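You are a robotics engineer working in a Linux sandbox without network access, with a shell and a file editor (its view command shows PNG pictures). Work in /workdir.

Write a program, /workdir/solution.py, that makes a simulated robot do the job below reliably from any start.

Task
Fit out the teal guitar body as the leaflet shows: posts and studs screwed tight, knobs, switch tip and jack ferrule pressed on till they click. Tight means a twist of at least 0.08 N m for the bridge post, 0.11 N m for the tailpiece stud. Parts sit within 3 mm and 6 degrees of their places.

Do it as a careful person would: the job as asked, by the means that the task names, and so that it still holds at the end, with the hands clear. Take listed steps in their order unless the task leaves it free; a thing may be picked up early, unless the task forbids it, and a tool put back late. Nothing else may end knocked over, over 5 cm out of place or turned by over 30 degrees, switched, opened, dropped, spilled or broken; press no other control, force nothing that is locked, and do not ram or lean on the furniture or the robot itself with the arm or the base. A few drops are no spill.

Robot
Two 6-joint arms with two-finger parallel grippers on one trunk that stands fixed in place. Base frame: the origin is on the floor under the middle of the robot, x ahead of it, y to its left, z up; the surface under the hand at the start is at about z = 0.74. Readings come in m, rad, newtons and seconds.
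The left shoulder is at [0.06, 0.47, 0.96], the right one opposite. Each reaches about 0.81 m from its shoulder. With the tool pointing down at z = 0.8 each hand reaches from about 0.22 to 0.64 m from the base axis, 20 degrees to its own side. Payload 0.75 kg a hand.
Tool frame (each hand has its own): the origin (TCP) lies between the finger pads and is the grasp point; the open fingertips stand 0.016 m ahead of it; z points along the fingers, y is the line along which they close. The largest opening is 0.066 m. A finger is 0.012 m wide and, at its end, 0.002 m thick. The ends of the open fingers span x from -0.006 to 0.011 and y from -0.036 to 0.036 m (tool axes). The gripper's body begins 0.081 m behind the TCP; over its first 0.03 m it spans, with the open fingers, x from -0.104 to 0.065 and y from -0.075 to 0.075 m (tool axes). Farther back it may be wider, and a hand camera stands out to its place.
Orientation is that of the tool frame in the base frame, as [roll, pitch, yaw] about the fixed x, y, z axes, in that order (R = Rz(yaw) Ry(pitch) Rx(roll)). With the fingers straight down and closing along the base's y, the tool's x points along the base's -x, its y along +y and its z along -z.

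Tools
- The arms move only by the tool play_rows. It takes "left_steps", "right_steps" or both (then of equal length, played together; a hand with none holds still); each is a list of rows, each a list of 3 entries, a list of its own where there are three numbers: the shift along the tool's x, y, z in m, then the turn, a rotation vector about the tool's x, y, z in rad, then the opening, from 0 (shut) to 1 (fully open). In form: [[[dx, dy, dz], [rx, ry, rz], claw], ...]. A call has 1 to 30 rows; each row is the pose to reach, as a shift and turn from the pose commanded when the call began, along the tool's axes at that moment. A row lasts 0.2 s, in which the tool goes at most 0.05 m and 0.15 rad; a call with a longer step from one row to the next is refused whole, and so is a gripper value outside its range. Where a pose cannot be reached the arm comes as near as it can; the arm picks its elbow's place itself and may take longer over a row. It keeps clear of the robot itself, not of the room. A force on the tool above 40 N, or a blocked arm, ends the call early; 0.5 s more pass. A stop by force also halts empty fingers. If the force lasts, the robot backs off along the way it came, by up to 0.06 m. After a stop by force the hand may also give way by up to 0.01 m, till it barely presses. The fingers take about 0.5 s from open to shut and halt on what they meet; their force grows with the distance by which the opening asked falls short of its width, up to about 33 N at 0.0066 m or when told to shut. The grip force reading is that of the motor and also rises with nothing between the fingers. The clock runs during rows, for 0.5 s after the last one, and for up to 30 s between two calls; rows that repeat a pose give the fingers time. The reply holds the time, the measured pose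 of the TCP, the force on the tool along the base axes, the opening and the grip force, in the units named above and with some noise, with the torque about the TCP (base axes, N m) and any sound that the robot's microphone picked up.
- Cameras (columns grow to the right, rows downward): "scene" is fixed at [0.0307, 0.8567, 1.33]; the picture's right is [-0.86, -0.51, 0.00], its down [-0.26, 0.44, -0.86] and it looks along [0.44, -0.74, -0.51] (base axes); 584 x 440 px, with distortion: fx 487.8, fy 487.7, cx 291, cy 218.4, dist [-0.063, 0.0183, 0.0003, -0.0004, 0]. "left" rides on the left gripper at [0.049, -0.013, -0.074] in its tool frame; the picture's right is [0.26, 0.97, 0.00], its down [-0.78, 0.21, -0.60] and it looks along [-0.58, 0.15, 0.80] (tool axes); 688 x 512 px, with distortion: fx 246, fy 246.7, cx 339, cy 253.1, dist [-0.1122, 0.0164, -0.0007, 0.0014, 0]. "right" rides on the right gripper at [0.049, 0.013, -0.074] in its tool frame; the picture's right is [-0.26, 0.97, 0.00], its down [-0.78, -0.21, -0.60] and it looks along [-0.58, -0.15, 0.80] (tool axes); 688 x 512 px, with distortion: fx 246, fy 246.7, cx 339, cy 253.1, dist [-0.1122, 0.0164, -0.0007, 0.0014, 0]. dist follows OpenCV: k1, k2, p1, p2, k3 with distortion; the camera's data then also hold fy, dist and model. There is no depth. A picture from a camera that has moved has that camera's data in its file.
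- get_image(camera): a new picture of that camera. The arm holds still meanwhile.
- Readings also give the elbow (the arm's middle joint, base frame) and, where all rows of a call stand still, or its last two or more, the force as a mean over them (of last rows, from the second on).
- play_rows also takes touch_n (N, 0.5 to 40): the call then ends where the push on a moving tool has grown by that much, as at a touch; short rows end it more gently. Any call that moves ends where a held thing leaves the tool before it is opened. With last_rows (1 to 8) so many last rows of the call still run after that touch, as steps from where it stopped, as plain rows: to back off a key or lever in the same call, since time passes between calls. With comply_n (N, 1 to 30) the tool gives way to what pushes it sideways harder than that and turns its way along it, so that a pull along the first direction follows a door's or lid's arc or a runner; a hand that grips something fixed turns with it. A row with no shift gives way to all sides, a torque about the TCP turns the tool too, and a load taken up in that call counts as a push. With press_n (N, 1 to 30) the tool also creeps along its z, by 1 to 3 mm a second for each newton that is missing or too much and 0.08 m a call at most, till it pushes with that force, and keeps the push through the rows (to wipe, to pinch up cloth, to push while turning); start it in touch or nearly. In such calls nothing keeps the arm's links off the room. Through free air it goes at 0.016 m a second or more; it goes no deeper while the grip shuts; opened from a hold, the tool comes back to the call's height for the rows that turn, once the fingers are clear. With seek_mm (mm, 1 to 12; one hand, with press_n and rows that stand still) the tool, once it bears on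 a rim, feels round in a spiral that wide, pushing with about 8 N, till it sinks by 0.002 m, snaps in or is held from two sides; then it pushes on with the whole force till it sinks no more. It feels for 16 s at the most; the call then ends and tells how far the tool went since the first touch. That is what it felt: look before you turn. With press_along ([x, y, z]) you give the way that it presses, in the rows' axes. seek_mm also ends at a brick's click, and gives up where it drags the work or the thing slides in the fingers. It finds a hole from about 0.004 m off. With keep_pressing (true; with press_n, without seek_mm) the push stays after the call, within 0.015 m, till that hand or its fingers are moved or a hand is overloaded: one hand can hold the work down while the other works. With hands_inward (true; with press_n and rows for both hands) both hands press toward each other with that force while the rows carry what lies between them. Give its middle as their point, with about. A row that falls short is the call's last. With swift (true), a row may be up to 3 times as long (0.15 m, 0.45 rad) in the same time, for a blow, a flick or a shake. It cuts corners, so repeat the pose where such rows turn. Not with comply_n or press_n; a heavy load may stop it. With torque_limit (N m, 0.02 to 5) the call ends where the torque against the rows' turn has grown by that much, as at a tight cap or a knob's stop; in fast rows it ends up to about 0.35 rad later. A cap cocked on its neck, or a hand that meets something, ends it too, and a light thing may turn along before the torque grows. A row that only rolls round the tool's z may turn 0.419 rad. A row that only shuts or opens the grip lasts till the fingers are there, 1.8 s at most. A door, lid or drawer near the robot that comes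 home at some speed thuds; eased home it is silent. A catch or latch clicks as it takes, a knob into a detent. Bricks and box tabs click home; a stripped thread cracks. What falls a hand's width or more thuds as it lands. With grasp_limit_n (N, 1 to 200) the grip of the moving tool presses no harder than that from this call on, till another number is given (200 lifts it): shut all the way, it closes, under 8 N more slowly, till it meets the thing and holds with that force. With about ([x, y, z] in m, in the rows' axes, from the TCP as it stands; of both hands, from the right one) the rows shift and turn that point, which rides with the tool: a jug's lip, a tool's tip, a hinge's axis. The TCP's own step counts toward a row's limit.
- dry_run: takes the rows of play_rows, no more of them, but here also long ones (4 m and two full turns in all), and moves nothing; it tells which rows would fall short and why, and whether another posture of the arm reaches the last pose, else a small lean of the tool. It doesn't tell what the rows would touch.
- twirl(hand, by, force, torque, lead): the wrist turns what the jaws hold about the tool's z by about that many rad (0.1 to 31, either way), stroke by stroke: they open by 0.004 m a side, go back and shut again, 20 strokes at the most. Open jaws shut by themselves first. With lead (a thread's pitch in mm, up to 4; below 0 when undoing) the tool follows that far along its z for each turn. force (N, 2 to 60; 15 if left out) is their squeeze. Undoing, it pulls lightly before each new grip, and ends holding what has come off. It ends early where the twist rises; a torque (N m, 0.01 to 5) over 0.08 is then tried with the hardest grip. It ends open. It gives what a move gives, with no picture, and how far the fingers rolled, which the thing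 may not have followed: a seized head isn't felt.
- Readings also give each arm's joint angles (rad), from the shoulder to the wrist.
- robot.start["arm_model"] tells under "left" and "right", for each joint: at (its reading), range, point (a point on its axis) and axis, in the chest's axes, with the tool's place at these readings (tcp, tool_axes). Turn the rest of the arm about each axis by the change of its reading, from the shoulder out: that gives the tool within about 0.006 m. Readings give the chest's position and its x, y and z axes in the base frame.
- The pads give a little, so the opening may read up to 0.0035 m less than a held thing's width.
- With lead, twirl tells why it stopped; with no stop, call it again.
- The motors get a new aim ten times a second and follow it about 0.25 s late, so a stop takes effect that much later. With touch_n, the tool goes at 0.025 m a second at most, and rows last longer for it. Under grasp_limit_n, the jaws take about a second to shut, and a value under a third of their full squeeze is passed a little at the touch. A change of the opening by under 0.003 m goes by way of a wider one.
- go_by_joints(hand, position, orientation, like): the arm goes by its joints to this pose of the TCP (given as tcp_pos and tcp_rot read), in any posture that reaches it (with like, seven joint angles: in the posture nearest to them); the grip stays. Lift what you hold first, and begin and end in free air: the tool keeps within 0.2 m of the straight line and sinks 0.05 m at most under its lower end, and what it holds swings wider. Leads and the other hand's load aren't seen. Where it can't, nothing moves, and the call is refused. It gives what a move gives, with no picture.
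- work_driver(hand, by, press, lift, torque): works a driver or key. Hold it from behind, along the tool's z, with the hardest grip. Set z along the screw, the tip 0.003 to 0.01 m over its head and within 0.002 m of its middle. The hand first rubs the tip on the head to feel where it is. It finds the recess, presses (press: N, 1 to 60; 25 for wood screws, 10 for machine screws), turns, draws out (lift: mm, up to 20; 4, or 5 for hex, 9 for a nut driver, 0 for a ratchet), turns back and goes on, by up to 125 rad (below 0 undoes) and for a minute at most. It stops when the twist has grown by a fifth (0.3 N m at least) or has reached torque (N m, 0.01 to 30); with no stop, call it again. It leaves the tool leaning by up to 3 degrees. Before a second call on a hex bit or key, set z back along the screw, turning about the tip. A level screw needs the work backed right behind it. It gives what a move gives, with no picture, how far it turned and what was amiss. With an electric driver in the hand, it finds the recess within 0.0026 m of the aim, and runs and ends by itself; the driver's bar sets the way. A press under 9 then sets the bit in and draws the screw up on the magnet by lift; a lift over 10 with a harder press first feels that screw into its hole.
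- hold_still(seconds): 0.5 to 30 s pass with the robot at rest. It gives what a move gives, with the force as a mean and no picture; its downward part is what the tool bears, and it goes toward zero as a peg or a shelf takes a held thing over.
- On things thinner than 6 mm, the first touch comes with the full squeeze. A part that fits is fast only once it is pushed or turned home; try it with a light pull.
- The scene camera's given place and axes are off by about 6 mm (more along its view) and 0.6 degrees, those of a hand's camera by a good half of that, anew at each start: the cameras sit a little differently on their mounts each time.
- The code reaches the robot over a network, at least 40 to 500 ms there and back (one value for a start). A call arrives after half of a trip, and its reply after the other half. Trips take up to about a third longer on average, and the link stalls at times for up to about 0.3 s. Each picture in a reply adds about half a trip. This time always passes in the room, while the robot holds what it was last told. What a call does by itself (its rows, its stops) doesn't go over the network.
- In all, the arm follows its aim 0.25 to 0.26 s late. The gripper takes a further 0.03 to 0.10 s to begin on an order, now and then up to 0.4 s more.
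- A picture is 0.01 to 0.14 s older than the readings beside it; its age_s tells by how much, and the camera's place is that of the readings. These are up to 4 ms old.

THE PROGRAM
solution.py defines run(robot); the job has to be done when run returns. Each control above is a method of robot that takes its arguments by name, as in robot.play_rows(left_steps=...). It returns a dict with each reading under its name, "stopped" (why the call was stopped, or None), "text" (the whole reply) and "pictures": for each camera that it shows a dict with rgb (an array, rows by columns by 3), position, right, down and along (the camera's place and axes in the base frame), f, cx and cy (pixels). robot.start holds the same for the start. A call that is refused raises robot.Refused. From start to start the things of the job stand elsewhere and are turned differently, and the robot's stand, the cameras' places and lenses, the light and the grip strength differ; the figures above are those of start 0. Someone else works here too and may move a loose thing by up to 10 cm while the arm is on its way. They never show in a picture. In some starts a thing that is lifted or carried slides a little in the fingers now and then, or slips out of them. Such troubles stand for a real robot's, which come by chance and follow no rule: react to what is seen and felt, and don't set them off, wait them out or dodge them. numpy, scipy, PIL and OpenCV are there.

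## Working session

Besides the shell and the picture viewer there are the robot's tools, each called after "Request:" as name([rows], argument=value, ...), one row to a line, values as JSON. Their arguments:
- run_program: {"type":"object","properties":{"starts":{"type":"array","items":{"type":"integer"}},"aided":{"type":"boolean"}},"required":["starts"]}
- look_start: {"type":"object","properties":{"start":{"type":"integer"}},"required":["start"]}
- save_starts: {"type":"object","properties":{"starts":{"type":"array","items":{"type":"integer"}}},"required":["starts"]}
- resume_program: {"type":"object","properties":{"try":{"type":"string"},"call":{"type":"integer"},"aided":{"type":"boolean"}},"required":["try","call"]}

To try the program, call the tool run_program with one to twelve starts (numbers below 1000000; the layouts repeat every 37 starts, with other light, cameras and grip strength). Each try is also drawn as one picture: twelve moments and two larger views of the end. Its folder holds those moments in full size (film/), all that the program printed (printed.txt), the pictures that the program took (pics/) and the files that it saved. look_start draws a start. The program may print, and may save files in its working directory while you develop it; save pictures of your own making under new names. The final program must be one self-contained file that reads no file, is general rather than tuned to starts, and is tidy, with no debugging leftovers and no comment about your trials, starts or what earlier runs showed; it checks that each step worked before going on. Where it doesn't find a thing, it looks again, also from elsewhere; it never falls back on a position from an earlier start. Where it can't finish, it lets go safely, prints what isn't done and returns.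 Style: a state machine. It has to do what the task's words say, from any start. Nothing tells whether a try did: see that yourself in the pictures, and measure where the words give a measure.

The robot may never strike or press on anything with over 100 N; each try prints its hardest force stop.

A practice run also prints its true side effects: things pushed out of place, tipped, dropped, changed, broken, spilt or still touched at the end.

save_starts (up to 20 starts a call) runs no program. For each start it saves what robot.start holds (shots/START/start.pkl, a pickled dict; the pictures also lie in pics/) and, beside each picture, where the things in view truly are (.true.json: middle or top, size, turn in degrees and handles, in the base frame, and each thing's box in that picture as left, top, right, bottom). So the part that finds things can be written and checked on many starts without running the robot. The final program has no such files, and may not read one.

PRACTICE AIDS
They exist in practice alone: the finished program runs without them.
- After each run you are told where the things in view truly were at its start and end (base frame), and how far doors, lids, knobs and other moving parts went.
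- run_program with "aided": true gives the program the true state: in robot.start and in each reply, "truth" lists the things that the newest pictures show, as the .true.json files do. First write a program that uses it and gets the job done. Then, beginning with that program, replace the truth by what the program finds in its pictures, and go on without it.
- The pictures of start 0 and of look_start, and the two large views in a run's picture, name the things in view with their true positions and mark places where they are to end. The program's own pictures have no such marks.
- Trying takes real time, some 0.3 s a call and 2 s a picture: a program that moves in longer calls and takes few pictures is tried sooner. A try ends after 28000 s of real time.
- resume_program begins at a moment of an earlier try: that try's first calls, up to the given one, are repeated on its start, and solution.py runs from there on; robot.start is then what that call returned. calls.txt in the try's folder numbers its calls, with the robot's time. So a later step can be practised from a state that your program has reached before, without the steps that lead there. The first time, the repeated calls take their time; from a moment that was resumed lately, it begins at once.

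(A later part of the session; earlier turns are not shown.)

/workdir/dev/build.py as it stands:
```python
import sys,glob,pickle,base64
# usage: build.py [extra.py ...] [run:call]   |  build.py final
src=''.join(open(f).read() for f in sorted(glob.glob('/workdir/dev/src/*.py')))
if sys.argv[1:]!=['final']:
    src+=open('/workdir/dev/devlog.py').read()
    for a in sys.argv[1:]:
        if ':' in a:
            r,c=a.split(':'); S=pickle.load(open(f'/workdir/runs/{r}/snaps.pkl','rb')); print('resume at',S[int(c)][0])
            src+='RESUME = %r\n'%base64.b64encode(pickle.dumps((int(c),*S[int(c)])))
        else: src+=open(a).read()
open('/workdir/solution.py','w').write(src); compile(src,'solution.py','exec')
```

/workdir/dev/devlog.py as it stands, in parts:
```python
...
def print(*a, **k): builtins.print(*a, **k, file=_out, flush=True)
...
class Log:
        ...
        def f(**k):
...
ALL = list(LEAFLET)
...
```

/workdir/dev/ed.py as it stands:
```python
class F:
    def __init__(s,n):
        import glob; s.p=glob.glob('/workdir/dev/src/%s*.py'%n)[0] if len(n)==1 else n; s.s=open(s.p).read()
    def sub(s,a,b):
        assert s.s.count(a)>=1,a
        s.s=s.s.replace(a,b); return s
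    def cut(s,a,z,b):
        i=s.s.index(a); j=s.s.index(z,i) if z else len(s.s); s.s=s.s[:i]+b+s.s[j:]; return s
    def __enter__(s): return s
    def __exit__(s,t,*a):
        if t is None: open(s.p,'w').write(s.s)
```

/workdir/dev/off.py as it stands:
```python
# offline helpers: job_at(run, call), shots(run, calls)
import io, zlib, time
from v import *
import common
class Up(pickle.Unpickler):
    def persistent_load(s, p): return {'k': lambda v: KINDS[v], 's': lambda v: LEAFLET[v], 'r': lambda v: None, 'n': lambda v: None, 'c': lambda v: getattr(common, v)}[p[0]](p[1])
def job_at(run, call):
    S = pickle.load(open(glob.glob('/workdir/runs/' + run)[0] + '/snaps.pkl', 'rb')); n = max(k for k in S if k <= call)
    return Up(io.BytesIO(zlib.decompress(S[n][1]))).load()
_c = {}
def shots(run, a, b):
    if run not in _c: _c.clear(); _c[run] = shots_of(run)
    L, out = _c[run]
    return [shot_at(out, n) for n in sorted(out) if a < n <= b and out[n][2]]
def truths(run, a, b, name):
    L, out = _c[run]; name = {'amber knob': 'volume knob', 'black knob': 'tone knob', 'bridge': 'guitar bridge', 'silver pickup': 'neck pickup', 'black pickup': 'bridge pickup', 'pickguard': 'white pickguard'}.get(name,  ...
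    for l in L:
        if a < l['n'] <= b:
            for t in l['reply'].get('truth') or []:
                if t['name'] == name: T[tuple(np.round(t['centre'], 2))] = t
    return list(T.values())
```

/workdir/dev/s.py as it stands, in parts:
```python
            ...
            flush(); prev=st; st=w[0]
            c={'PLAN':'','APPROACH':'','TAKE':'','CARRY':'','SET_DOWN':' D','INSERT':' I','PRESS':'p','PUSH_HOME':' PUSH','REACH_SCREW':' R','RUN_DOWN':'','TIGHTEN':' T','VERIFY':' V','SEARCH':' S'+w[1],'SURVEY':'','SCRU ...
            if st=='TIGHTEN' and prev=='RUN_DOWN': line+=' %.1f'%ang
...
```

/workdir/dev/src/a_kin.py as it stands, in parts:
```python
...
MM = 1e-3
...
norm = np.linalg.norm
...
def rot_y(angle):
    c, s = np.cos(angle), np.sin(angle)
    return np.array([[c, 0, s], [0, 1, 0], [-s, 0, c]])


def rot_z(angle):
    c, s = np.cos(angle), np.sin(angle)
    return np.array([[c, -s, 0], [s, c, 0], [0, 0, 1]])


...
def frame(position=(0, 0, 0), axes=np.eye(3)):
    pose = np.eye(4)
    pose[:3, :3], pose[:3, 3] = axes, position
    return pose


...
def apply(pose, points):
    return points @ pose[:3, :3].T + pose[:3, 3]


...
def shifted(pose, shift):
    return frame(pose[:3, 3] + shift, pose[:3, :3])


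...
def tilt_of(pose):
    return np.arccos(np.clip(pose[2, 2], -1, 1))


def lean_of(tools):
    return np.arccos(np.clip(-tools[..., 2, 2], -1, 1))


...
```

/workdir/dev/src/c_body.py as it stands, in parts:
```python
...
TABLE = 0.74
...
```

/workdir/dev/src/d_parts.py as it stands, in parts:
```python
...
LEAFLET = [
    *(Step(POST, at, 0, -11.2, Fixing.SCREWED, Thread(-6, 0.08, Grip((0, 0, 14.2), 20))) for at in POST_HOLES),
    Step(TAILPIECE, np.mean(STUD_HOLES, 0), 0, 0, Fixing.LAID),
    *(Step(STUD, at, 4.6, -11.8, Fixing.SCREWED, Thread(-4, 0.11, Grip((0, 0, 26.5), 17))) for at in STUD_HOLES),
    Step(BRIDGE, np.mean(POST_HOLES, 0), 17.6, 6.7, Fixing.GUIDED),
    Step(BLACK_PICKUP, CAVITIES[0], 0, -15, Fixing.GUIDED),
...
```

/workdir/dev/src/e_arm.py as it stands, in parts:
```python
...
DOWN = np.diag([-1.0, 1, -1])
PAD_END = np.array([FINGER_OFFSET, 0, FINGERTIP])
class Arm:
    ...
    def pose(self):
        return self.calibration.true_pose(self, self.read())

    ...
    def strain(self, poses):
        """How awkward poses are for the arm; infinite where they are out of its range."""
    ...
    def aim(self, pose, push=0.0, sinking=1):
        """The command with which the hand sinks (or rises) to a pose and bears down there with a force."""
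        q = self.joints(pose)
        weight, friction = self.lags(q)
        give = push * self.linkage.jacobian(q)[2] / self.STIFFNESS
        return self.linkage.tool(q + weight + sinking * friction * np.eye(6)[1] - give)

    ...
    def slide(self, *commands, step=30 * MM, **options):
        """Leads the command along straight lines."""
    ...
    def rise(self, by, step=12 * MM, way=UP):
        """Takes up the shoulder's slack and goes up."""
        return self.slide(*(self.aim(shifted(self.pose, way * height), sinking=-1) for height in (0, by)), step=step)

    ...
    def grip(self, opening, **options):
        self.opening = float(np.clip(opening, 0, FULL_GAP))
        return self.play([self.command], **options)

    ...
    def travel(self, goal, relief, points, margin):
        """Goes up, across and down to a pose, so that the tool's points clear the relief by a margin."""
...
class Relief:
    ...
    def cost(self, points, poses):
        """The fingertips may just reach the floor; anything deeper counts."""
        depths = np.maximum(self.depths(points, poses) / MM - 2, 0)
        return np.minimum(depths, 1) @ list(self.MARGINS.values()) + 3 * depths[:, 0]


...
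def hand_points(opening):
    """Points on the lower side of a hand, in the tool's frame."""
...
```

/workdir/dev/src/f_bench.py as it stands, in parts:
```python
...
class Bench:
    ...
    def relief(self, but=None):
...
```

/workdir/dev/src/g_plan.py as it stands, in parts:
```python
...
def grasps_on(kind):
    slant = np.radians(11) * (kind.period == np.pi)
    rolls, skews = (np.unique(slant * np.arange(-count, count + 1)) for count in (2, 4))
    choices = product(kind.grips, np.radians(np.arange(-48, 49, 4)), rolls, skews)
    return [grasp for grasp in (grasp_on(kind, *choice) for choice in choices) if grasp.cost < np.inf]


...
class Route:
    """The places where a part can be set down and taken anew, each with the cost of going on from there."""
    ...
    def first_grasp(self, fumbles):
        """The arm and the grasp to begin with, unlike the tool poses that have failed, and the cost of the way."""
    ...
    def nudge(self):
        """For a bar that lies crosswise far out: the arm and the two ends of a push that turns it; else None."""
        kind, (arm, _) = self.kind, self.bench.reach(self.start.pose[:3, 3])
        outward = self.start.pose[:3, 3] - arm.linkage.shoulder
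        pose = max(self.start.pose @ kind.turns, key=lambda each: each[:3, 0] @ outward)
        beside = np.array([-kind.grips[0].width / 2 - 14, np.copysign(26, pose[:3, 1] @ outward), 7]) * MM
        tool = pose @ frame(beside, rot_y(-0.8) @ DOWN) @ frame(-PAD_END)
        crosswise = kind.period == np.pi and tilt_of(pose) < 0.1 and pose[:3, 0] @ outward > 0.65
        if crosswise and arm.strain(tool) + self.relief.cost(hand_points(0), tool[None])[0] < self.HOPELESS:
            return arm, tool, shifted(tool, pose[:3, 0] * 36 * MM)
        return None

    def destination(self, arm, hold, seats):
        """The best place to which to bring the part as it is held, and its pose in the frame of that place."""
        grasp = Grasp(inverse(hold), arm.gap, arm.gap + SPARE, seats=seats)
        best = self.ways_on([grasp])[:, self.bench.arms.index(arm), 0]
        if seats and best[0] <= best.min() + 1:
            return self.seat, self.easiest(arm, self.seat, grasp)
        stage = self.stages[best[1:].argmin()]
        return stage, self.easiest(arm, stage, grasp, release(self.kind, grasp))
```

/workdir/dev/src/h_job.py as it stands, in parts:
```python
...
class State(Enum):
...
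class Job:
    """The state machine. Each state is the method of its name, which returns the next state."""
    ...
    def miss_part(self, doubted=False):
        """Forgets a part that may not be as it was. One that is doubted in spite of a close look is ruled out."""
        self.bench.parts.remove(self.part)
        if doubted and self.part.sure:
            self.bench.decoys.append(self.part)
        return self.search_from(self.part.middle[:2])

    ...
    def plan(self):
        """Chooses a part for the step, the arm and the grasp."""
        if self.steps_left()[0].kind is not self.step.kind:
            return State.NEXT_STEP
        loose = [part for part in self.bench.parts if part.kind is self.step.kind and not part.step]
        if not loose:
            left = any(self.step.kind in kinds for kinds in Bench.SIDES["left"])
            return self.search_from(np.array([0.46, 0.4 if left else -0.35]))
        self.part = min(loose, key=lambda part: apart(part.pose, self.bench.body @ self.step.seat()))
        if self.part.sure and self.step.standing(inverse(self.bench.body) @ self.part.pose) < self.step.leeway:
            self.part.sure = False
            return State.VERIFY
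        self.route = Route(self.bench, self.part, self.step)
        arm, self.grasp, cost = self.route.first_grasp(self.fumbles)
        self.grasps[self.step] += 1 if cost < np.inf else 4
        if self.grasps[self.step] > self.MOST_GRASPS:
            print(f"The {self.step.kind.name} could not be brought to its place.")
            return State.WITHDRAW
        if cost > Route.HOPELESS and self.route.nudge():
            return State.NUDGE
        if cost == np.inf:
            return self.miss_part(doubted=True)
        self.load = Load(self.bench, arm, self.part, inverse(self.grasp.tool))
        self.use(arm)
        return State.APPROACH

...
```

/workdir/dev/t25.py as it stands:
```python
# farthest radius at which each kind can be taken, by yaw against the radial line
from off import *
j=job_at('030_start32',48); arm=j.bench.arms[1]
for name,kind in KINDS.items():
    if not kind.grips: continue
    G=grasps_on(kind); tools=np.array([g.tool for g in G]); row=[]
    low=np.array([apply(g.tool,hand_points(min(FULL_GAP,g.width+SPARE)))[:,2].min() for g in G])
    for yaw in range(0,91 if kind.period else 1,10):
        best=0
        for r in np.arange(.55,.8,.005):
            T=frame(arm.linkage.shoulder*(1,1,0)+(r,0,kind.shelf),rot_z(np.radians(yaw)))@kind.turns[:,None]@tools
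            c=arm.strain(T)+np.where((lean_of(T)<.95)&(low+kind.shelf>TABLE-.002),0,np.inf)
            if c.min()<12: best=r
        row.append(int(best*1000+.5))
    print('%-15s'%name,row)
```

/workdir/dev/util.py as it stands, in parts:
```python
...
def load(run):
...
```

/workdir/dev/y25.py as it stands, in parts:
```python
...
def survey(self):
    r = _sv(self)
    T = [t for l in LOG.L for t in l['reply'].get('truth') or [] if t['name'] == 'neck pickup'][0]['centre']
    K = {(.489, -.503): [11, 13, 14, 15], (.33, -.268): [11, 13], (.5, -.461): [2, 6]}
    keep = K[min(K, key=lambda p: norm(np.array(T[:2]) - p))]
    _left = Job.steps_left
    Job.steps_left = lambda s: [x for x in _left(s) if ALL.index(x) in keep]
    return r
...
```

```bash
cd /workdir/dev; cat > y26.py <<'EOF'
_sv = Job.survey
def survey(self):
    r = _sv(self)
    T = [t for l in LOG.L for t in l['reply'].get('truth') or [] if t['name'] == 'neck pickup'][0]['centre']
    K = {(.443, -.263): [6], (.5, -.461): [2]}
    keep = K[min(K, key=lambda p: norm(np.array(T[:2]) - p))]
    _left = Job.steps_left
    Job.steps_left = lambda s: [x for x in _left(s) if ALL.index(x) in keep]
    kind = ALL[keep[0]].kind; part = [p for p in self.bench.parts if p.kind is kind][0]; arm = self.bench.arms[1]
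    out = (part.middle - arm.linkage.shoulder) * (1, 1, 0); r0 = norm(out); out /= r0
    goal = .68 + .035 * (LOG.last['time'] * 7.7 % 1); print('inject to r', goal)
    tool = frame(part.pose[:3, 3], rot_z(np.arctan2(out[1], out[0]))) @ frame(np.array([-kind.grips[0].width / 2 - 14, 0, 7]) * MM, rot_y(-0.8) @ DOWN) @ frame(-PAD_END)
    arm.grip(.045); arm.travel(tool, self.bench.relief(), hand_points(.045), .015)
    arm.slide(arm.aim(shifted(tool, out * (goal - r0 + .0105))), step=.004); arm.rise(.04, way=-tool[:3, 2])
    part.pose = shifted(part.pose, out * (goal - r0))
    return r
Job.survey = survey
EOF
python3 build.py y26.py
```

```text
(no output)
```

Request:
run_program(starts=[10,47,121,32,106], aided=true)

```text
start 10: the program ran to its end; ended at 393 s after 174 calls; force stops 0; side effects: none; picture: runs/032_start10/film.png
truly, at the start (base frame, m): neck pickup middle [0.443, -0.263, 0.752], turned -84.0 degrees; pickup ring middle [0.705, -0.275, 0.744], turned 175.0 degrees; bridge pickup middle [0.702, -0.38, 0.752], turned -173.0 degrees; pickup ring middle [0.444, -0.366, 0.744], turned -110.0 degrees; guitar bridge middle [0.417, -0.471, 0.746], turned 148.0 degrees; tailpiece middle [0.535, -0.464, 0.746], turned -109.0 degrees; white pickguard middle [0.562, 0.348, 0.758], turned -88.0 degrees; switch washer middle [0.484, 0.4, 0.757], turned -88.0 degrees; bridge post middle [0.342, -0.332, 0.754], turned 78.0 degrees; tailpiece stud middle [0.519, -0.278, 0.755], turned 154.0 degrees; bridge post middle [0.356, -0.374, 0.754], turned -132.0 degrees; tailpiece stud middle [0.334, -0.238, 0.755], turned -63.0 degrees; volume knob middle [0.407, 0.356, 0.747], turned -74.0 degrees; volume knob middle [0.262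, 0.072, 0.747], turned -131.0 degrees; tone knob middle [0.657, 0.348, 0.747], turned -125.0 degrees; tone knob middle [0.712, 0.281, 0.747], turned -21.0 degrees
truly, at the end (base frame, m): neck pickup middle [0.443, -0.263, 0.752], turned -84.0 degrees; pickup ring middle [0.705, -0.275, 0.744], turned 175.0 degrees; bridge pickup middle [0.463, 0.025, 0.782], turned -91.0 degrees; pickup ring middle [0.444, -0.366, 0.744], turned -110.0 degrees; guitar bridge middle [0.417, -0.471, 0.746], turned 148.0 degrees; tailpiece middle [0.535, -0.464, 0.746], turned -109.0 degrees; white pickguard middle [0.562, 0.348, 0.758], turned -88.0 degrees; switch washer middle [0.484, 0.4, 0.757], turned -88.0 degrees; bridge post middle [0.342, -0.332, 0.754], turned 78.0 degrees; tailpiece stud middle [0.519, -0.278, 0.755], turned 154.0 degrees; bridge post middle [0.356, -0.374, 0.754], turned -132.0 degrees; tailpiece stud middle [0.334, -0.238, 0.755], turned -63.0 degrees; volume knob middle [0.262, 0.072, 0.747], turned -131.0 degrees; tone knob middle [0.657, 0.348, 0.747], turned -125.0 degrees; tone knob middle [0.712, 0.281, 0.747], turned -21.0 degrees; switch tip middle [0.258, 0.263, 0.749], turned -106.0 degrees
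calls 174 pics 39 sim 393 wall 583 cpu 169 mem 293 left []

start 47: the program ran to its end; ended at 300 s after 135 calls; force stops 0; side effects: none; picture: runs/032_start47/film.png
truly, at the start (base frame, m): neck pickup middle [0.443, -0.263, 0.752], turned -84.0 degrees; pickup ring middle [0.705, -0.275, 0.744], turned 175.0 degrees; bridge pickup middle [0.702, -0.38, 0.752], turned -173.0 degrees; pickup ring middle [0.444, -0.366, 0.744], turned -110.0 degrees; guitar bridge middle [0.417, -0.471, 0.746], turned 148.0 degrees; tailpiece middle [0.535, -0.464, 0.746], turned -109.0 degrees; white pickguard middle [0.562, 0.348, 0.758], turned -88.0 degrees; switch washer middle [0.484, 0.4, 0.757], turned -88.0 degrees; bridge post middle [0.342, -0.332, 0.754], turned 78.0 degrees; tailpiece stud middle [0.519, -0.278, 0.755], turned 154.0 degrees; bridge post middle [0.356, -0.374, 0.754], turned -132.0 degrees; tailpiece stud middle [0.334, -0.238, 0.755], turned -63.0 degrees; volume knob middle [0.407, 0.356, 0.747], turned -74.0 degrees; volume knob middle [0.262, 0.072, 0.747], turned -131.0 degrees; tone knob middle [0.657, 0.348, 0.747], turned -125.0 degrees; tone knob middle [0.712, 0.281, 0.747], turned -21.0 degrees
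truly, at the end (base frame, m): neck pickup middle [0.443, -0.263, 0.752], turned -84.0 degrees; pickup ring middle [0.705, -0.275, 0.744], turned 175.0 degrees; bridge pickup middle [0.462, 0.026, 0.782], turned -90.0 degrees; pickup ring middle [0.444, -0.366, 0.744], turned -110.0 degrees; guitar bridge middle [0.417, -0.471, 0.746], turned 148.0 degrees; tailpiece middle [0.535, -0.464, 0.746], turned -109.0 degrees; white pickguard middle [0.562, 0.348, 0.758], turned -88.0 degrees; switch washer middle [0.484, 0.4, 0.757], turned -88.0 degrees; bridge post middle [0.342, -0.332, 0.754], turned 78.0 degrees; tailpiece stud middle [0.519, -0.278, 0.755], turned 154.0 degrees; bridge post middle [0.356, -0.374, 0.754], turned -132.0 degrees; tailpiece stud middle [0.334, -0.238, 0.755], turned -63.0 degrees; volume knob middle [0.407, 0.356, 0.747], turned -74.0 degrees; volume knob middle [0.262, 0.072, 0.747], turned -131.0 degrees; tone knob middle [0.657, 0.348, 0.747], turned -125.0 degrees; tone knob middle [0.712, 0.281, 0.747], turned -21.0 degrees
calls 135 pics 29 sim 300 wall 488 cpu 129 mem 287 left []

start 121: the program ran to its end; ended at 268 s after 128 calls; force stops 0; side effects: none; picture: runs/032_start121/film.png
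truly, at the start (base frame, m): neck pickup middle [0.443, -0.263, 0.752], turned -84.0 degrees; pickup ring middle [0.705, -0.275, 0.744], turned 175.0 degrees; bridge pickup middle [0.702, -0.38, 0.752], turned -173.0 degrees; pickup ring middle [0.444, -0.366, 0.744], turned -110.0 degrees; guitar bridge middle [0.417, -0.471, 0.746], turned 148.0 degrees; tailpiece middle [0.535, -0.464, 0.746], turned -109.0 degrees; white pickguard middle [0.562, 0.348, 0.758], turned -88.0 degrees; switch washer middle [0.484, 0.4, 0.757], turned -88.0 degrees; bridge post middle [0.342, -0.332, 0.754], turned 78.0 degrees; tailpiece stud middle [0.519, -0.278, 0.755], turned 154.0 degrees; bridge post middle [0.356, -0.374, 0.754], turned -132.0 degrees; tailpiece stud middle [0.334, -0.238, 0.755], turned -63.0 degrees; volume knob middle [0.407, 0.356, 0.747], turned -74.0 degrees; volume knob middle [0.262, 0.072, 0.747], turned -131.0 degrees; tone knob middle [0.657, 0.348, 0.747], turned -125.0 degrees; tone knob middle [0.712, 0.281, 0.747], turned -21.0 degrees
truly, at the end (base frame, m): neck pickup middle [0.443, -0.263, 0.752], turned -84.0 degrees; pickup ring middle [0.705, -0.275, 0.744], turned 175.0 degrees; bridge pickup middle [0.463, 0.025, 0.782], turned -90.0 degrees; pickup ring middle [0.444, -0.366, 0.744], turned -110.0 degrees; guitar bridge middle [0.417, -0.471, 0.746], turned 148.0 degrees; tailpiece middle [0.535, -0.464, 0.746], turned -109.0 degrees; white pickguard middle [0.562, 0.348, 0.758], turned -88.0 degrees; switch washer middle [0.484, 0.4, 0.757], turned -88.0 degrees; bridge post middle [0.342, -0.332, 0.754], turned 78.0 degrees; tailpiece stud middle [0.519, -0.278, 0.755], turned 154.0 degrees; bridge post middle [0.356,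 -0.374, 0.754], turned -132.0 degrees; tailpiece stud middle [0.334, -0.238, 0.755], turned -63.0 degrees; volume knob middle [0.407, 0.356, 0.747], turned -74.0 degrees; volume knob middle [0.262, 0.072, 0.747], turned -131.0 degrees; tone knob middle [0.657, 0.348, 0.747], turned -125.0 degrees; tone knob middle [0.712, 0.281, 0.747], turned -21.0 degrees
calls 128 pics 28 sim 268 wall 454 cpu 127 mem 290 left []

start 32: the program ran to its end; ended at 2048 s after 798 calls; force stops 0; side effects: none; picture: runs/032_start32/film.png
truly, at the start (base frame, m): neck pickup middle [0.5, -0.461, 0.752], turned -120.0 degrees; pickup ring middle [0.459, -0.248, 0.744], turned -103.0 degrees; bridge pickup middle [0.382, -0.354, 0.752], turned -3.0 degrees; pickup ring middle [0.48, -0.33, 0.744], turned -94.0 degrees; guitar bridge middle [0.393, -0.46, 0.746], turned -9.0 degrees; tailpiece middle [0.708, -0.396, 0.746], turned 8.0 degrees; white pickguard middle [0.573, 0.375, 0.758], turned -90.0 degrees; switch washer middle [0.498, 0.43, 0.757], turned -90.0 degrees; bridge post middle [0.321, -0.26, 0.754], turned 96.0 degrees; tailpiece stud middle [0.285, -0.385, 0.755], turned 172.0 degrees; bridge post middle [0.702, -0.268, 0.754], turned 147.0 degrees; tailpiece stud middle [0.319, -0.324, 0.755], turned -88.0 degrees; volume knob middle [0.363, 0.451, 0.747], turned 132.0 degrees; volume knob middle [0.401, 0.513, 0.747], turned 28.0 degrees; tone knob middle [0.408, 0.336, 0.747], turned -80.0 degrees; tone knob middle [0.306, 0.367, 0.747], turned 82.0 degrees
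truly, at the end (base frame, m): neck pickup middle [0.5, -0.461, 0.752], turned -120.0 degrees; pickup ring middle [0.459, -0.248, 0.744], turned -103.0 degrees; bridge pickup middle [0.382, -0.354, 0.752], turned -3.0 degrees; pickup ring middle [0.48, -0.33, 0.744], turned -94.0 degrees; guitar bridge middle [0.393, -0.46, 0.746], turned -9.0 degrees; tailpiece middle [0.773, -0.314, 0.746], turned 7.0 degrees; white pickguard middle [0.573, 0.375, 0.758], turned -90.0 degrees; switch washer middle [0.498, 0.43, 0.757], turned -90.0 degrees; bridge post middle [0.321, -0.26, 0.754], turned 96.0 degrees; tailpiece stud middle [0.285, -0.385, 0.755], turned 172.0 degrees; bridge post middle [0.702, -0.268, 0.754], turned 147.0 degrees; tailpiece stud middle [0.319, -0.324, 0.755], turned -88.0 degrees; volume knob middle [0.363, 0.451, 0.747], turned 132.0 degrees; volume knob middle [0.401, 0.513, 0.747], turned 28.0 degrees; tone knob middle [0.408, 0.336, 0.747], turned -80.0 degrees; tone knob middle [0.306, 0.367, 0.747], turned 82.0 degrees
calls 798 pics 179 sim 2048 wall 2448 cpu 1285 mem 289 left [2]

start 106: the program ran to its end; ended at 3206 s after 1233 calls; force stops 1, the hardest at 40 N; side effects: none; picture: runs/032_start106/film.png
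truly, at the start (base frame, m): neck pickup middle [0.5, -0.461, 0.752], turned -120.0 degrees; pickup ring middle [0.459, -0.248, 0.744], turned -103.0 degrees; bridge pickup middle [0.382, -0.354, 0.752], turned -3.0 degrees; pickup ring middle [0.48, -0.33, 0.744], turned -94.0 degrees; guitar bridge middle [0.393, -0.46, 0.746], turned -9.0 degrees; tailpiece middle [0.708, -0.396, 0.746], turned 8.0 degrees; white pickguard middle [0.573, 0.375, 0.758], turned -90.0 degrees; switch washer middle [0.498, 0.43, 0.757], turned -90.0 degrees; bridge post middle [0.321, -0.26, 0.754], turned 96.0 degrees; tailpiece stud middle [0.285, -0.385, 0.755], turned 172.0 degrees; bridge post middle [0.702, -0.268, 0.754], turned 147.0 degrees; tailpiece stud middle [0.319, -0.324, 0.755], turned -88.0 degrees; volume knob middle [0.363, 0.451, 0.747], turned 132.0 degrees; volume knob middle [0.401, 0.513, 0.747], turned 28.0 degrees; tone knob middle [0.408, 0.336, 0.747], turned -80.0 degrees; tone knob middle [0.306, 0.367, 0.747], turned 82.0 degrees
truly, at the end (base frame, m): neck pickup middle [0.5, -0.461, 0.752], turned -120.0 degrees; pickup ring middle [0.459, -0.248, 0.744], turned -103.0 degrees; bridge pickup middle [0.382, -0.354, 0.752], turned -3.0 degrees; pickup ring middle [0.48, -0.33, 0.744], turned -94.0 degrees; guitar bridge middle [0.393, -0.46, 0.746], turned -9.0 degrees; tailpiece middle [0.763, -0.39, 0.746], turned 13.0 degrees; white pickguard middle [0.573, 0.375, 0.758], turned -90.0 degrees; switch washer middle [0.498, 0.43, 0.757], turned -90.0 degrees; bridge post middle [0.321, -0.26, 0.754], turned 96.0 degrees; tailpiece stud middle [0.285, -0.385, 0.755], turned 172.0 degrees; bridge post middle [0.702, -0.268, 0.754], turned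 147.0 degrees; tailpiece stud middle [0.319, -0.324, 0.755], turned -88.0 degrees; volume knob middle [0.363, 0.451, 0.747], turned 132.0 degrees; volume knob middle [0.401, 0.513, 0.747], turned 28.0 degrees; tone knob middle [0.408, 0.336, 0.747], turned -80.0 degrees; tone knob middle [0.306, 0.367, 0.747], turned 82.0 degrees
calls 1233 pics 279 sim 3206 wall 3865 cpu 2158 mem 298 left [2]
```

```bash
cd /workdir/dev; python3 s.py 032 | cut -c1-900; grep -h inject ../runs/032*/out.txt; sed -n '/^STEP 2/,$p' ../runs/032_start106/out.txt | grep -v "cal#" | head -30 | cut -c1-220; sed -n '/^STEP 2/,$p' ../runs/032_start32/out.txt | grep -v "cal#" | head -34 | cut -c1-200
```

```text
== 032_start10
survey @@ {#48 right hand out of reach, approached as far as the arm can: row 30 (row 30: the arm can't take } {#50 right hand out of reach, approached as far as the arm can: row 6 (row 6: joint 6 at its end (1} body [465.2 73.4 785. -90.5]
6 #52 R49(c150.9) {#53 right hand out of reach, approached as far as the arm can: row 1 (row 1: the arm can't take th}(f30) S#55 SC:e14/0.51t0=t0 R22ff D L12> {SLIP#117} S#118 SC:e19/0.63t0=t0 L12>> I V78,78, W | calls 174 pics 39 sim 393 wall 583 cpu 169 mem 293 left []
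== 032_start106
survey -pickup @@ body [465.6 81.9 785. -89.4]
2 #50 L48(cinf) S#50 SC:e17/0.56t4=t0 L48(cinf) S#80 SC:e16/0.56t27=t0 R12(c53.2)~ S#123 SC:no S#153 SC:no S#183 SC:e9/0.45t97 R90(c42.1) S#223 SC:no S#253 SC:no S#283 S#300 SC:no S#330 S#347 SC:no S#377 S#394 S#411 RC S#424 RC S#437 RC S#450 RC S#463 RC S#478 S#497 S#516 S#533 S#552 SC:no S#584 SC:no S#614 S#631 S#648 S#648 SC:no S#680 SC:e16/0.55t5=t0 L48(cinf) S#710 SC:e13/0.51t28=t0 R14(c52.7)~ {F40#765} S#769 SC:no S#799 SC:no S#829 S#846 S#863 SC:no S#893 SC:no S#923 SC:no S#953 SC:no S#983 RC S#996 RC S#1009 RC S#1022 RC S#1035 RC S#1050 S#1067 S#1084 S#1101 S#1118 SC:no S#1148 S#1165 S#1182 S#1199 S#1199 SC:e18/0.59t4=t0 L48(cinf) | The tailpiece could not be brought to its place. W | calls 1233 pics 279 sim 3206 wall 3865 cpu 2158 mem 298 left [2]
== 032_start121
survey @@ {#50 right hand out of reach, approached as far as the arm can: row 9 (row 9: joint 4 at its end (1} body [465.3 73. 785. -90.5]
6 #52 L49(cinf) S#52 {#53 right hand out of reach, approached as far as the arm can: row 2 (row 2: the arm can't take th} {#55 right hand out of reach, approached as far as the arm can: row 3 (row 3: joint 6 at its end (1} SC:e15/0.55t1=t0 R22f? D L12> I V77,77, W | calls 128 pics 28 sim 268 wall 454 cpu 127 mem 290 left []
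== 032_start32
survey -tip @@ body [465. 81.5 785. -89.4]
2 #50 L48(cinf) S#50 SC:e19/0.60t3=t0 L48(cinf) S#80 SC:e15/0.54t29=t0 R16(c57.3)~ S#138 SC:no SC:no S#181 SC:no S#211 SC:e17/0.56t14=t0 L48(cinf) S#241 SC:e16/0.57t26=t0 R32(c124.5)(f47)~ S#291 SC:no SC:no S#334 SC:no SC:no S#377 SC:no S#407 S#424 S#441 SC:no S#471 S#488 SC:no S#518 RC S#531 RC S#544 RC S#557 RC S#570 RC S#583 RC S#598 SC:no S#630 S#647 S#666 S#683 SC:no S#713 S#730 S#747 S#764 S#764 SC:e18/0.58t1=t0 L48(cinf) | The tailpiece could not be brought to its place. W | calls 798 pics 179 sim 2048 wall 2448 cpu 1285 mem 289 left [2]
== 032_start47
survey @@ {#50 right hand out of reach, approached as far as the arm can: row 7 (row 7: joint 4 at its end (1} body [465.6 72.9 785. -90.6]
6 #52 L49(cinf) S#52 {#53 right hand out of reach, approached as far as the arm can: row 2 (row 2: joint 4 at its end (1} {#55 right hand out of reach, approached as far as the arm can: row 2 (row 2: joint 4 at its end (1} SC:e14/0.53t1=t0 R22f? D L12>> I V72,72, W | calls 135 pics 29 sim 300 wall 488 cpu 129 mem 287 left []
inject to r 0.6929500000000002
inject to r 0.707300000000003
inject to r 0.713949999999999
inject to r 0.6999499999999979
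inject to r 0.7010000000000008
STEP 2 tailpiece #50 t123
 PLAN #50 t123
   plan left cost inf gcost 8.6 lean 48 seats 0 [5.2 0.1 6.1] places 54 width 18
 SEARCH #50 t123
   weigh#67 e13/0.58(760,-385,746)t5 e7/0.43(757,-388,749)t36 e7/0.47(751,-391,759)t128 yaw 6 tilt 0 foot 740
 SCRUTINISE #67 t148
   weigh#80 e17/0.56(760,-386,747)t4 e11/0.46(760,-385,745)t166 e8/0.41(760,-385,746)t45 yaw 6 tilt 0 foot 740
 PLAN #80 t195
   plan left cost inf gcost 8.6 lean 48 seats 0 [5.2 0.1 6.1] places 54 width 18
 SEARCH #80 t195
   weigh#97 e14/0.62(758,-386,746)t28 e14/0.73(589,-340,764)t103 e9/0.52(751,-392,760)t130 yaw 6 tilt 0 foot 740
 SCRUTINISE #97 t221
   weigh#110 e16/0.56(760,-386,744)t27 e12/0.49(758,-386,745)t59 e11/0.46(760,-385,746)t169 yaw 6 tilt 0 foot 740
 PLAN #110 t269
   plan right cost 53.2 gcost 2.9 lean 12 seats 0 [  0.6 -19.8   5.6] places 54 width 18
 APPROACH #110 t269
    travel#111 [ 1.3 -1.  -1.4] gap 42.0
   fit#112 0.56 [ 3.4  1.8 -1.3  4.2 -7.5  2.3]
 TAKE #112 t277
    travel#113 [-0.5 -2.2 -1.7] gap 29.0
    sink[9.] [ 2.7 -1.  12.1 -0.1] F [-11   0   9]
    sink[4.] [ 8.7 -0.2 12.1 -0.2] F [-15   0  12]
    sink[0.2] [10.2 -0.6 11.3 -0.2] F [-14   0  14]
    sink[9.] [ 3.6 -0.6 10.8  0.3] F [13  1  3]
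    sink[4.] [ 4.8 -0.5 10.9  0. ] F [-16  -1  15]
    sink[0.2] [10.   0.  11.2 -0.2] F [-18  -2  17]
    sink[11.7] [-4.7  0.5 11.3  0.3] F [12 -1  1]
    settled#120 False
    gap 0.0 0.0
 SEARCH #123 t297
STEP 2 tailpiece #50 t125
 PLAN #50 t125
   plan left cost inf gcost 8.6 lean 48 seats 0 [5.2 0.1 6.1] places 54 width 18
 SEARCH #50 t125
   weigh#67 e16/0.65(754,-386,746)t7 e11/0.57(754,-386,746)t116 e8/0.43(735,-386,773)t3 yaw 6 tilt 0 foot 740
 SCRUTINISE #67 t150
   weigh#80 e19/0.60(754,-386,746)t3 e12/0.48(754,-386,747)t32 e12/0.51(756,-386,744)t147 yaw 6 tilt 0 foot 740
 PLAN #80 t198
   plan left cost inf gcost 8.6 lean 48 seats 0 [5.2 0.1 6.1] places 54 width 18
 SEARCH #80 t198
   weigh#97 e15/0.66(752,-387,745)t30 e10/0.54(755,-386,744)t117 e7/0.42(740,-387,767)t3 yaw 6 tilt 0 foot 740
 SCRUTINISE #97 t226
   weigh#110 e15/0.54(754,-386,743)t29 e12/0.49(753,-386,746)t169 e10/0.44(753,-386,745)t58 yaw 6 tilt 0 foot 740
 PLAN #110 t274
   plan right cost 57.3 gcost 1.9 lean 16 seats 0 [0.6 0.6 6.3] places 54 width 18
 APPROACH #110 t274
    travel#111 [ 0.7 -2.1 -0.9] gap 42.0
   fit#112 0.65 [-0.2  1.3  1.3  0.7  0.5  0.6]
 TAKE #112 t287
    travel#113 [ 2.3 -0.5  2.8] gap 29.1
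    sink[9.] [-2.7 -2.1  7.6 -0.2] F [-11   0   3]
    sink[4.] [ 5.  -0.9  7.6  0.2] F [-6 -1  4]
    sink[0.2] [ 5.9 -0.7  7.3 -0.4] F [-15   0   9]
    sink[4.] [ 2.8 -1.   6.6 -0.5] F [12  0  2]
    sink[0.2] [ 3.1 -1.   6.6 -0.4] F [-12  -1  10]
    sink[4.] [ 2.4 -1.1  6.3 -0.4] F [6 0 6]
    sink[0.2] [ 3.5 -1.   6.6 -0.3] F [-14  -1  13]
    sink[4.] [ 2.8 -1.1  6.5 -0.3] F [11 -1  6]
    sink[0.2] [ 3.8 -1.2  6.8 -0.4] F [-10  -2  13]
    sink[4.] [ 3.5 -0.9  6.9 -0.5] F [ 6 -1  6]
    sink[0.2] [ 4.  -1.   6.8 -0.4] F [-15  -2  14]
    sink[4.] [ 3.3 -1.1  6.7 -0.4] F [ 8 -2  8]
    sink[0.2] [ 4.  -1.   6.9 -0.4] F [-14  -2  12]
    sink[4.] [ 3.3 -1.1  6.7 -0.4] F [ 9 -2  6]
```

```bash
cd /workdir/dev; cat > t33.py <<'EOF'
# moves by someone else: things whose true place changed between two sightings with no grasp of that kind in between
import pickle,glob,numpy as np
def rr(c): return np.hypot(c[0]-.06,abs(c[1])-.47)
n=0
for d in sorted(glob.glob('/workdir/runs/0[123]*/log.pkl')):
    try: L=pickle.load(open(d,'rb'))
    except Exception: continue
    if not isinstance(L,list) or not L or 'tag' not in L[0]: continue
    seen=[]; any_t=False
    for l in L:
        T=l['reply'].get('truth') or []
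        any_t|=bool(T)
        for t in T:
            c=np.array(t['centre']); same=[s for s in seen if s['name']==t['name']]
            if any(np.linalg.norm(c-s['centre'])<.006 for s in same): continue
            for s in same:
                dd=np.linalg.norm(c-s['centre'])
                if l['tag']!='SURVEY' and dd<.12 and abs(c[2]-s['centre'][2])<.002 and c[2]<.77 and abs((t['yaw']-s['yaw']+180)%360-180)<25 and not any(np.linalg.norm(np.array(u['centre'])-s['centre'])<.004 for u in T):
                    print(d.split('/')[-2],l.get('n'),l['tag'],t['name'],s['centre'][:2],t['centre'][:2],'d %.0f r %.0f->%.0f dyaw %d'%(dd*1e3,rr(s['centre'])*1e3,rr(c)*1e3,t['yaw']-s['yaw']))
            seen.append(t)
    n+=any_t
print(n)
EOF
python3 t33.py
```

```text
014_start1 127 TAKE switch washer [0.294, -0.037] [0.301, -0.041] d 8 r 492->492 dyaw 3
015_start5 35 APPROACH bridge post [0.467, -0.301] [0.415, -0.244] d 77 r 441->421 dyaw -3
017_start4 506 APPROACH pickup ring [0.46, -0.321] [0.508, -0.256] d 81 r 427->496 dyaw 358
020_start2 297 APPROACH tailpiece [0.453, -0.271] [0.399, -0.291] d 58 r 441->383 dyaw -2
021_start0 554 APPROACH bridge pickup [0.325, -0.337] [0.335, -0.265] d 73 r 297->343 dyaw 2
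021_start0 555 APPROACH bridge pickup [0.325, -0.337] [0.337, -0.249] d 89 r 297->354 dyaw 2
021_start0 555 APPROACH bridge pickup [0.335, -0.265] [0.337, -0.249] d 16 r 343->354 dyaw 0
021_start0 556 SEARCH bridge pickup [0.325, -0.337] [0.339, -0.238] d 100 r 297->363 dyaw 2
021_start0 556 SEARCH bridge pickup [0.335, -0.265] [0.339, -0.238] d 27 r 343->363 dyaw 0
021_start0 556 SEARCH bridge pickup [0.337, -0.249] [0.339, -0.238] d 11 r 354->363 dyaw 0
021_start10 610 TAKE tailpiece stud [0.537, -0.267] [0.528, -0.262] d 10 r 518->512 dyaw 2
021_start10 655 SET_DOWN tailpiece stud [0.334, -0.238] [0.367, -0.313] d 82 r 359->345 dyaw 21
021_start9 834 CARRY tone knob [0.344, 0.297] [0.326, 0.265] d 37 r 333->336 dyaw -4
022_start13 635 CARRY bridge pickup [0.698, -0.411] [0.693, -0.418] d 9 r 641->635 dyaw 7
022_start14 63 APPROACH bridge pickup [0.382, -0.335] [0.447, -0.331] d 65 r 349->411 dyaw -1
022_start15 48 APPROACH bridge post [0.439, -0.205] [0.433, -0.206] d 6 r 462->457 dyaw 0
022_start6 803 APPROACH tone knob [0.416, 0.502] [0.459, 0.567] d 78 r 357->411 dyaw 1
023_start14 698 APPROACH neck pickup [0.283, -0.388] [0.276, -0.44] d 52 r 238->218 dyaw 9
023_start18 89 TAKE bridge post [0.656, -0.084] [0.65, -0.08] d 7 r 710->707 dyaw -9
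023_start18 140 TAKE bridge post [0.658, -0.076] [0.652, -0.069] d 9 r 716->715 dyaw 2
023_start18 152 TAKE bridge post [0.663, -0.087] [0.664, -0.074] d 13 r 714->722 dyaw 8
023_start18 155 SEARCH bridge post [0.656, -0.084] [0.644, -0.082] d 12 r 710->701 dyaw 11
023_start18 155 SEARCH bridge post [0.663, -0.087] [0.644, -0.082] d 20 r 714->701 dyaw -22
023_start18 155 SEARCH bridge post [0.65, -0.08] [0.644, -0.082] d 6 r 707->701 dyaw 20
023_start19 486 APPROACH tailpiece stud [0.303, -0.235] [0.308, -0.217] d 19 r 338->354 dyaw 0
023_start19 487 SEARCH tailpiece stud [0.303, -0.235] [0.31, -0.21] d 26 r 338->361 dyaw 0
023_start19 487 SEARCH tailpiece stud [0.308, -0.217] [0.31, -0.21] d 7 r 354->361 dyaw 0
023_start22 107 TAKE pickup ring [0.551, -0.423] [0.557, -0.425] d 6 r 493->499 dyaw 0
025_start38 684 CARRY guitar bridge [0.48, -0.308] [0.481, -0.297] d 11 r 450->455 dyaw 3
025_start48 386 CARRY tailpiece stud [0.458, 0.392] [0.428, 0.386] d 31 r 406->377 dyaw -7
025_start48 737 CARRY neck pickup [0.35, -0.4] [0.341, -0.404] d 10 r 298->289 dyaw -16
025_start48 806 APPROACH pickup ring [0.293, 0.007] [0.298, 0.063] d 56 r 518->471 dyaw 9
026_start56 105 TAKE bridge pickup [0.372, -0.394] [0.372, -0.4] d 6 r 321->320 dyaw -9
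026_start77 96 TAKE pickup ring [0.681, -0.279] [0.75, -0.298] d 72 r 650->711 dyaw 11
027_start125 65 APPROACH bridge pickup [0.382, -0.335] [0.327, -0.311] d 60 r 349->311 dyaw -2
027_start82 305 APPROACH tailpiece [0.625, -0.539] [0.672, -0.561] d 52 r 569->619 dyaw -12
027_start84 898 APPROACH volume knob [0.262, 0.072] [0.292, 0.014] d 65 r 446->512 dyaw 0
028_start94 451 APPROACH bridge pickup [0.302, -0.263] [0.337, -0.323] d 69 r 318->314 dyaw 1
028_start94 452 APPROACH bridge pickup [0.302, -0.263] [0.351, -0.348] d 98 r 318->316 dyaw 1
028_start94 452 APPROACH bridge pickup [0.337, -0.323] [0.351, -0.348] d 29 r 314->316 dyaw 0
028_start95 265 APPROACH tailpiece [0.454, -0.54] [0.51, -0.535] d 56 r 400->455 dyaw 2
032_start106 767 TAKE tailpiece [0.708, -0.396] [0.763, -0.39] d 55 r 652->708 dyaw 5
032_start106 767 TAKE tailpiece [0.752, -0.392] [0.763, -0.39] d 11 r 696->708 dyaw 7
032_start121 92 TAKE bridge pickup [0.702, -0.38] [0.725, -0.377] d 23 r 648->671 dyaw 0
032_start121 92 TAKE bridge pickup [0.719, -0.378] [0.725, -0.377] d 6 r 665->671 dyaw 0
032_start32 162 SCRUTINISE tailpiece [0.708, -0.396] [0.763, -0.338] d 80 r 652->715 dyaw -1
032_start32 162 SCRUTINISE tailpiece [0.747, -0.393] [0.763, -0.338] d 57 r 691->715 dyaw 1
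032_start32 163 SCRUTINISE tailpiece [0.708, -0.396] [0.768, -0.312] d 103 r 652->725 dyaw -1
032_start32 163 SCRUTINISE tailpiece [0.747, -0.393] [0.768, -0.312] d 84 r 691->725 dyaw 1
032_start32 163 SCRUTINISE tailpiece [0.763, -0.338] [0.768, -0.312] d 26 r 715->725 dyaw 0
115
```

```bash
cd /workdir/dev; cat > /tmp/e.py <<'EOF'
from ed import *
with F('g') as f:
    f.cut('        tool = pose @ frame(beside','        return None','''        tools = np.array([pose @ frame(beside, rot_y(-lean) @ DOWN) @ frame(-PAD_END) for lean in (0.45, 0.55, 0.65)])
        costs = arm.strain(tools) + self.relief.cost(hand_points(0), tools)
        crosswise = kind.period == np.pi and tilt_of(pose) < 0.1 and pose[:3, 0] @ outward > 0.65
        if crosswise and costs.min() < self.HOPELESS:
            return arm, tools[costs.argmin()], shifted(tools[costs.argmin()], pose[:3, 0] * 36 * MM)
''')
    f.sub('for count in (2, 4)','for count in (2, 5)')
with F('h') as f:
    f.sub('return self.miss_part(doubted=True)','return self.miss_part(doubted=tilt_of(self.part.pose) > 0.1)')
EOF
grep -q "for count in (2, 5)" src/g_plan.py || PYTHONPATH=. python3 /tmp/e.py; python3 t25.py | tail -7; cat > t34.py <<'EOF'
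from off import *
j=job_at('030_start32',48); arm=j.bench.arms[1]
for r in (.62,.64,.66,.68,.7,.72,.73,.74):
    T=np.array([frame(arm.linkage.shoulder*(1,1,0)+(r,0,TABLE+.007),rot_y(-l)@DOWN)@frame(-PAD_END) for l in np.arange(.2,.9,.05)])
    print(r,arm.strain(T).round(1))
print(np.arange(.2,.9,.05))
EOF
python3 t34.py
```

```text
pickup ring     [730, 735, 740, 750, 755, 760, 760, 760, 760, 760]
bridge          [695, 710, 725, 740, 745, 745, 750, 755, 755, 755]
tailpiece       [695, 710, 725, 735, 740, 745, 745, 750, 750, 750]
black pickup    [675, 695, 715, 735, 745, 750, 755, 755, 760, 760]
silver pickup   [675, 695, 715, 735, 745, 750, 755, 755, 760, 760]
bridge post     [735]
tailpiece stud  [735]
0.62 [0.2 0.  0.  0.  0.  0.  0.1 0.6 7.6 inf inf inf inf inf]
0.64 [inf 1.  0.1 0.  0.  0.  0.  0.2 0.9 inf inf inf inf inf]
0.66 [inf inf inf 0.8 0.1 0.  0.  0.  0.3 1.6 inf inf inf inf]
0.68 [inf inf inf inf inf 1.  0.2 0.  0.1 0.3 2.8 inf inf inf]
0.7 [inf inf inf inf inf inf inf 7.5 0.2 0.1 0.4 4.1 inf inf]
0.72 [ inf  inf  inf  inf  inf  inf  inf  inf  inf 37.7  4.9  0.5  4.3  inf]
0.73 [ inf  inf  inf  inf  inf  inf  inf  inf  inf  inf 73.7 19.9  4.5  inf]
0.74 [ inf  inf  inf  inf  inf  inf  inf  inf  inf  inf  inf  inf 51.6 24.5]
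[0.2  0.25 0.3  0.35 0.4  0.45 0.5  0.55 0.6  0.65 0.7  0.75 0.8  0.85]
```

```bash
cd /workdir/dev; cat > /tmp/e.py <<'EOF'
from ed import *
with F('g') as f:
    f.cut('        outward = self.start.pose[:3, 3] - arm','    def destination','''        outward = (self.start.pose[:3, 3] - arm.linkage.shoulder) * (1, 1, 0)
        pose = max(self.start.pose @ kind.turns, key=lambda each: each[:3, 0] @ outward)
        end = np.copysign(26 * MM, pose[:3, 1] @ outward)
        tools = np.array([pose @ frame((x, end, 7 * MM), rot_y(2.2 - 4.1 * (norm(outward) + x)) @ DOWN)
                          for x in (np.array([-14, 22]) - kind.grips[0].width / 2) * MM]) @ frame(-PAD_END)
        costs = arm.strain(tools) + self.relief.cost(hand_points(0), tools)
        crosswise = kind.period == np.pi and tilt_of(pose) < 0.1 and pose[:3, 0] @ outward > 0.65
        return (arm, *tools) if crosswise and costs.max() < self.HOPELESS else None

''')
with F('/workdir/dev/y26.py') as f:
    f.sub("goal = .68 + .035 * (LOG.last['time'] * 7.7 % 1)","goal = (.685 if keep == [6] else .703) + .012 * (LOG.last['time'] * 7.7 % 1)")
    f.sub('rot_y(-0.8)','rot_y(-0.5)')
    f.sub("arm.aim(shifted(tool, out * (goal - r0 + .0105)))","arm.aim(shifted(tool, out * (goal - r0 + .013)))")
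    f.s+='''_se = Job.search
Job.search = lambda s: State.WITHDRAW if LOG.last['time'] > 450 else _se(s)
'''
with F('/workdir/dev/s.py') as f: f.sub("'RECHECK':' RC'","'RECHECK':' RC','NUDGE':' NUDGE'")
EOF
grep -q "2.2 - 4.1" src/g_plan.py || PYTHONPATH=. python3 /tmp/e.py; cat > t35.py <<'EOF'
from off import *
for run,n in (('032_start32',80),('032_start106',80),('032_start47',52)):
    j=job_at(run,n); b=j.bench; st=j.step or LEAFLET[6]; p=[p for p in b.parts if p.kind is st.kind][0]; R=Route(b,p,st); a,g,c=R.first_grasp([]); N=R.nudge()
    print(run,p.pose[:3,3],c,N and (apply(N[1],PAD_END)/MM,apply(N[2],PAD_END)/MM,lean_of(N[1]),lean_of(N[2])))
EOF
python3 t35.py; python3 build.py y26.py
```

```text
032_start32 [ 0.75 -0.39  0.74] 41.82731677212391 (array([ 728.91, -363.1 ,  748.03]), array([ 764.7 , -359.26,  748.03]), np.float64(0.5738872351522777), np.float64(0.7214872351522779))
032_start106 [ 0.76 -0.39  0.74] 80.02238899717615 (array([ 740.56, -414.57,  748.83]), array([ 776.3 , -410.26,  748.83]), np.float64(0.5974122313479708), np.float64(0.745012231347971))
032_start47 [ 0.76 -0.38  0.74] inf (array([ 719.71, -357.16,  744.96]), array([ 755.53, -353.54,  744.96]), np.float64(0.5388000000000033), np.float64(0.6864000000000035))
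```

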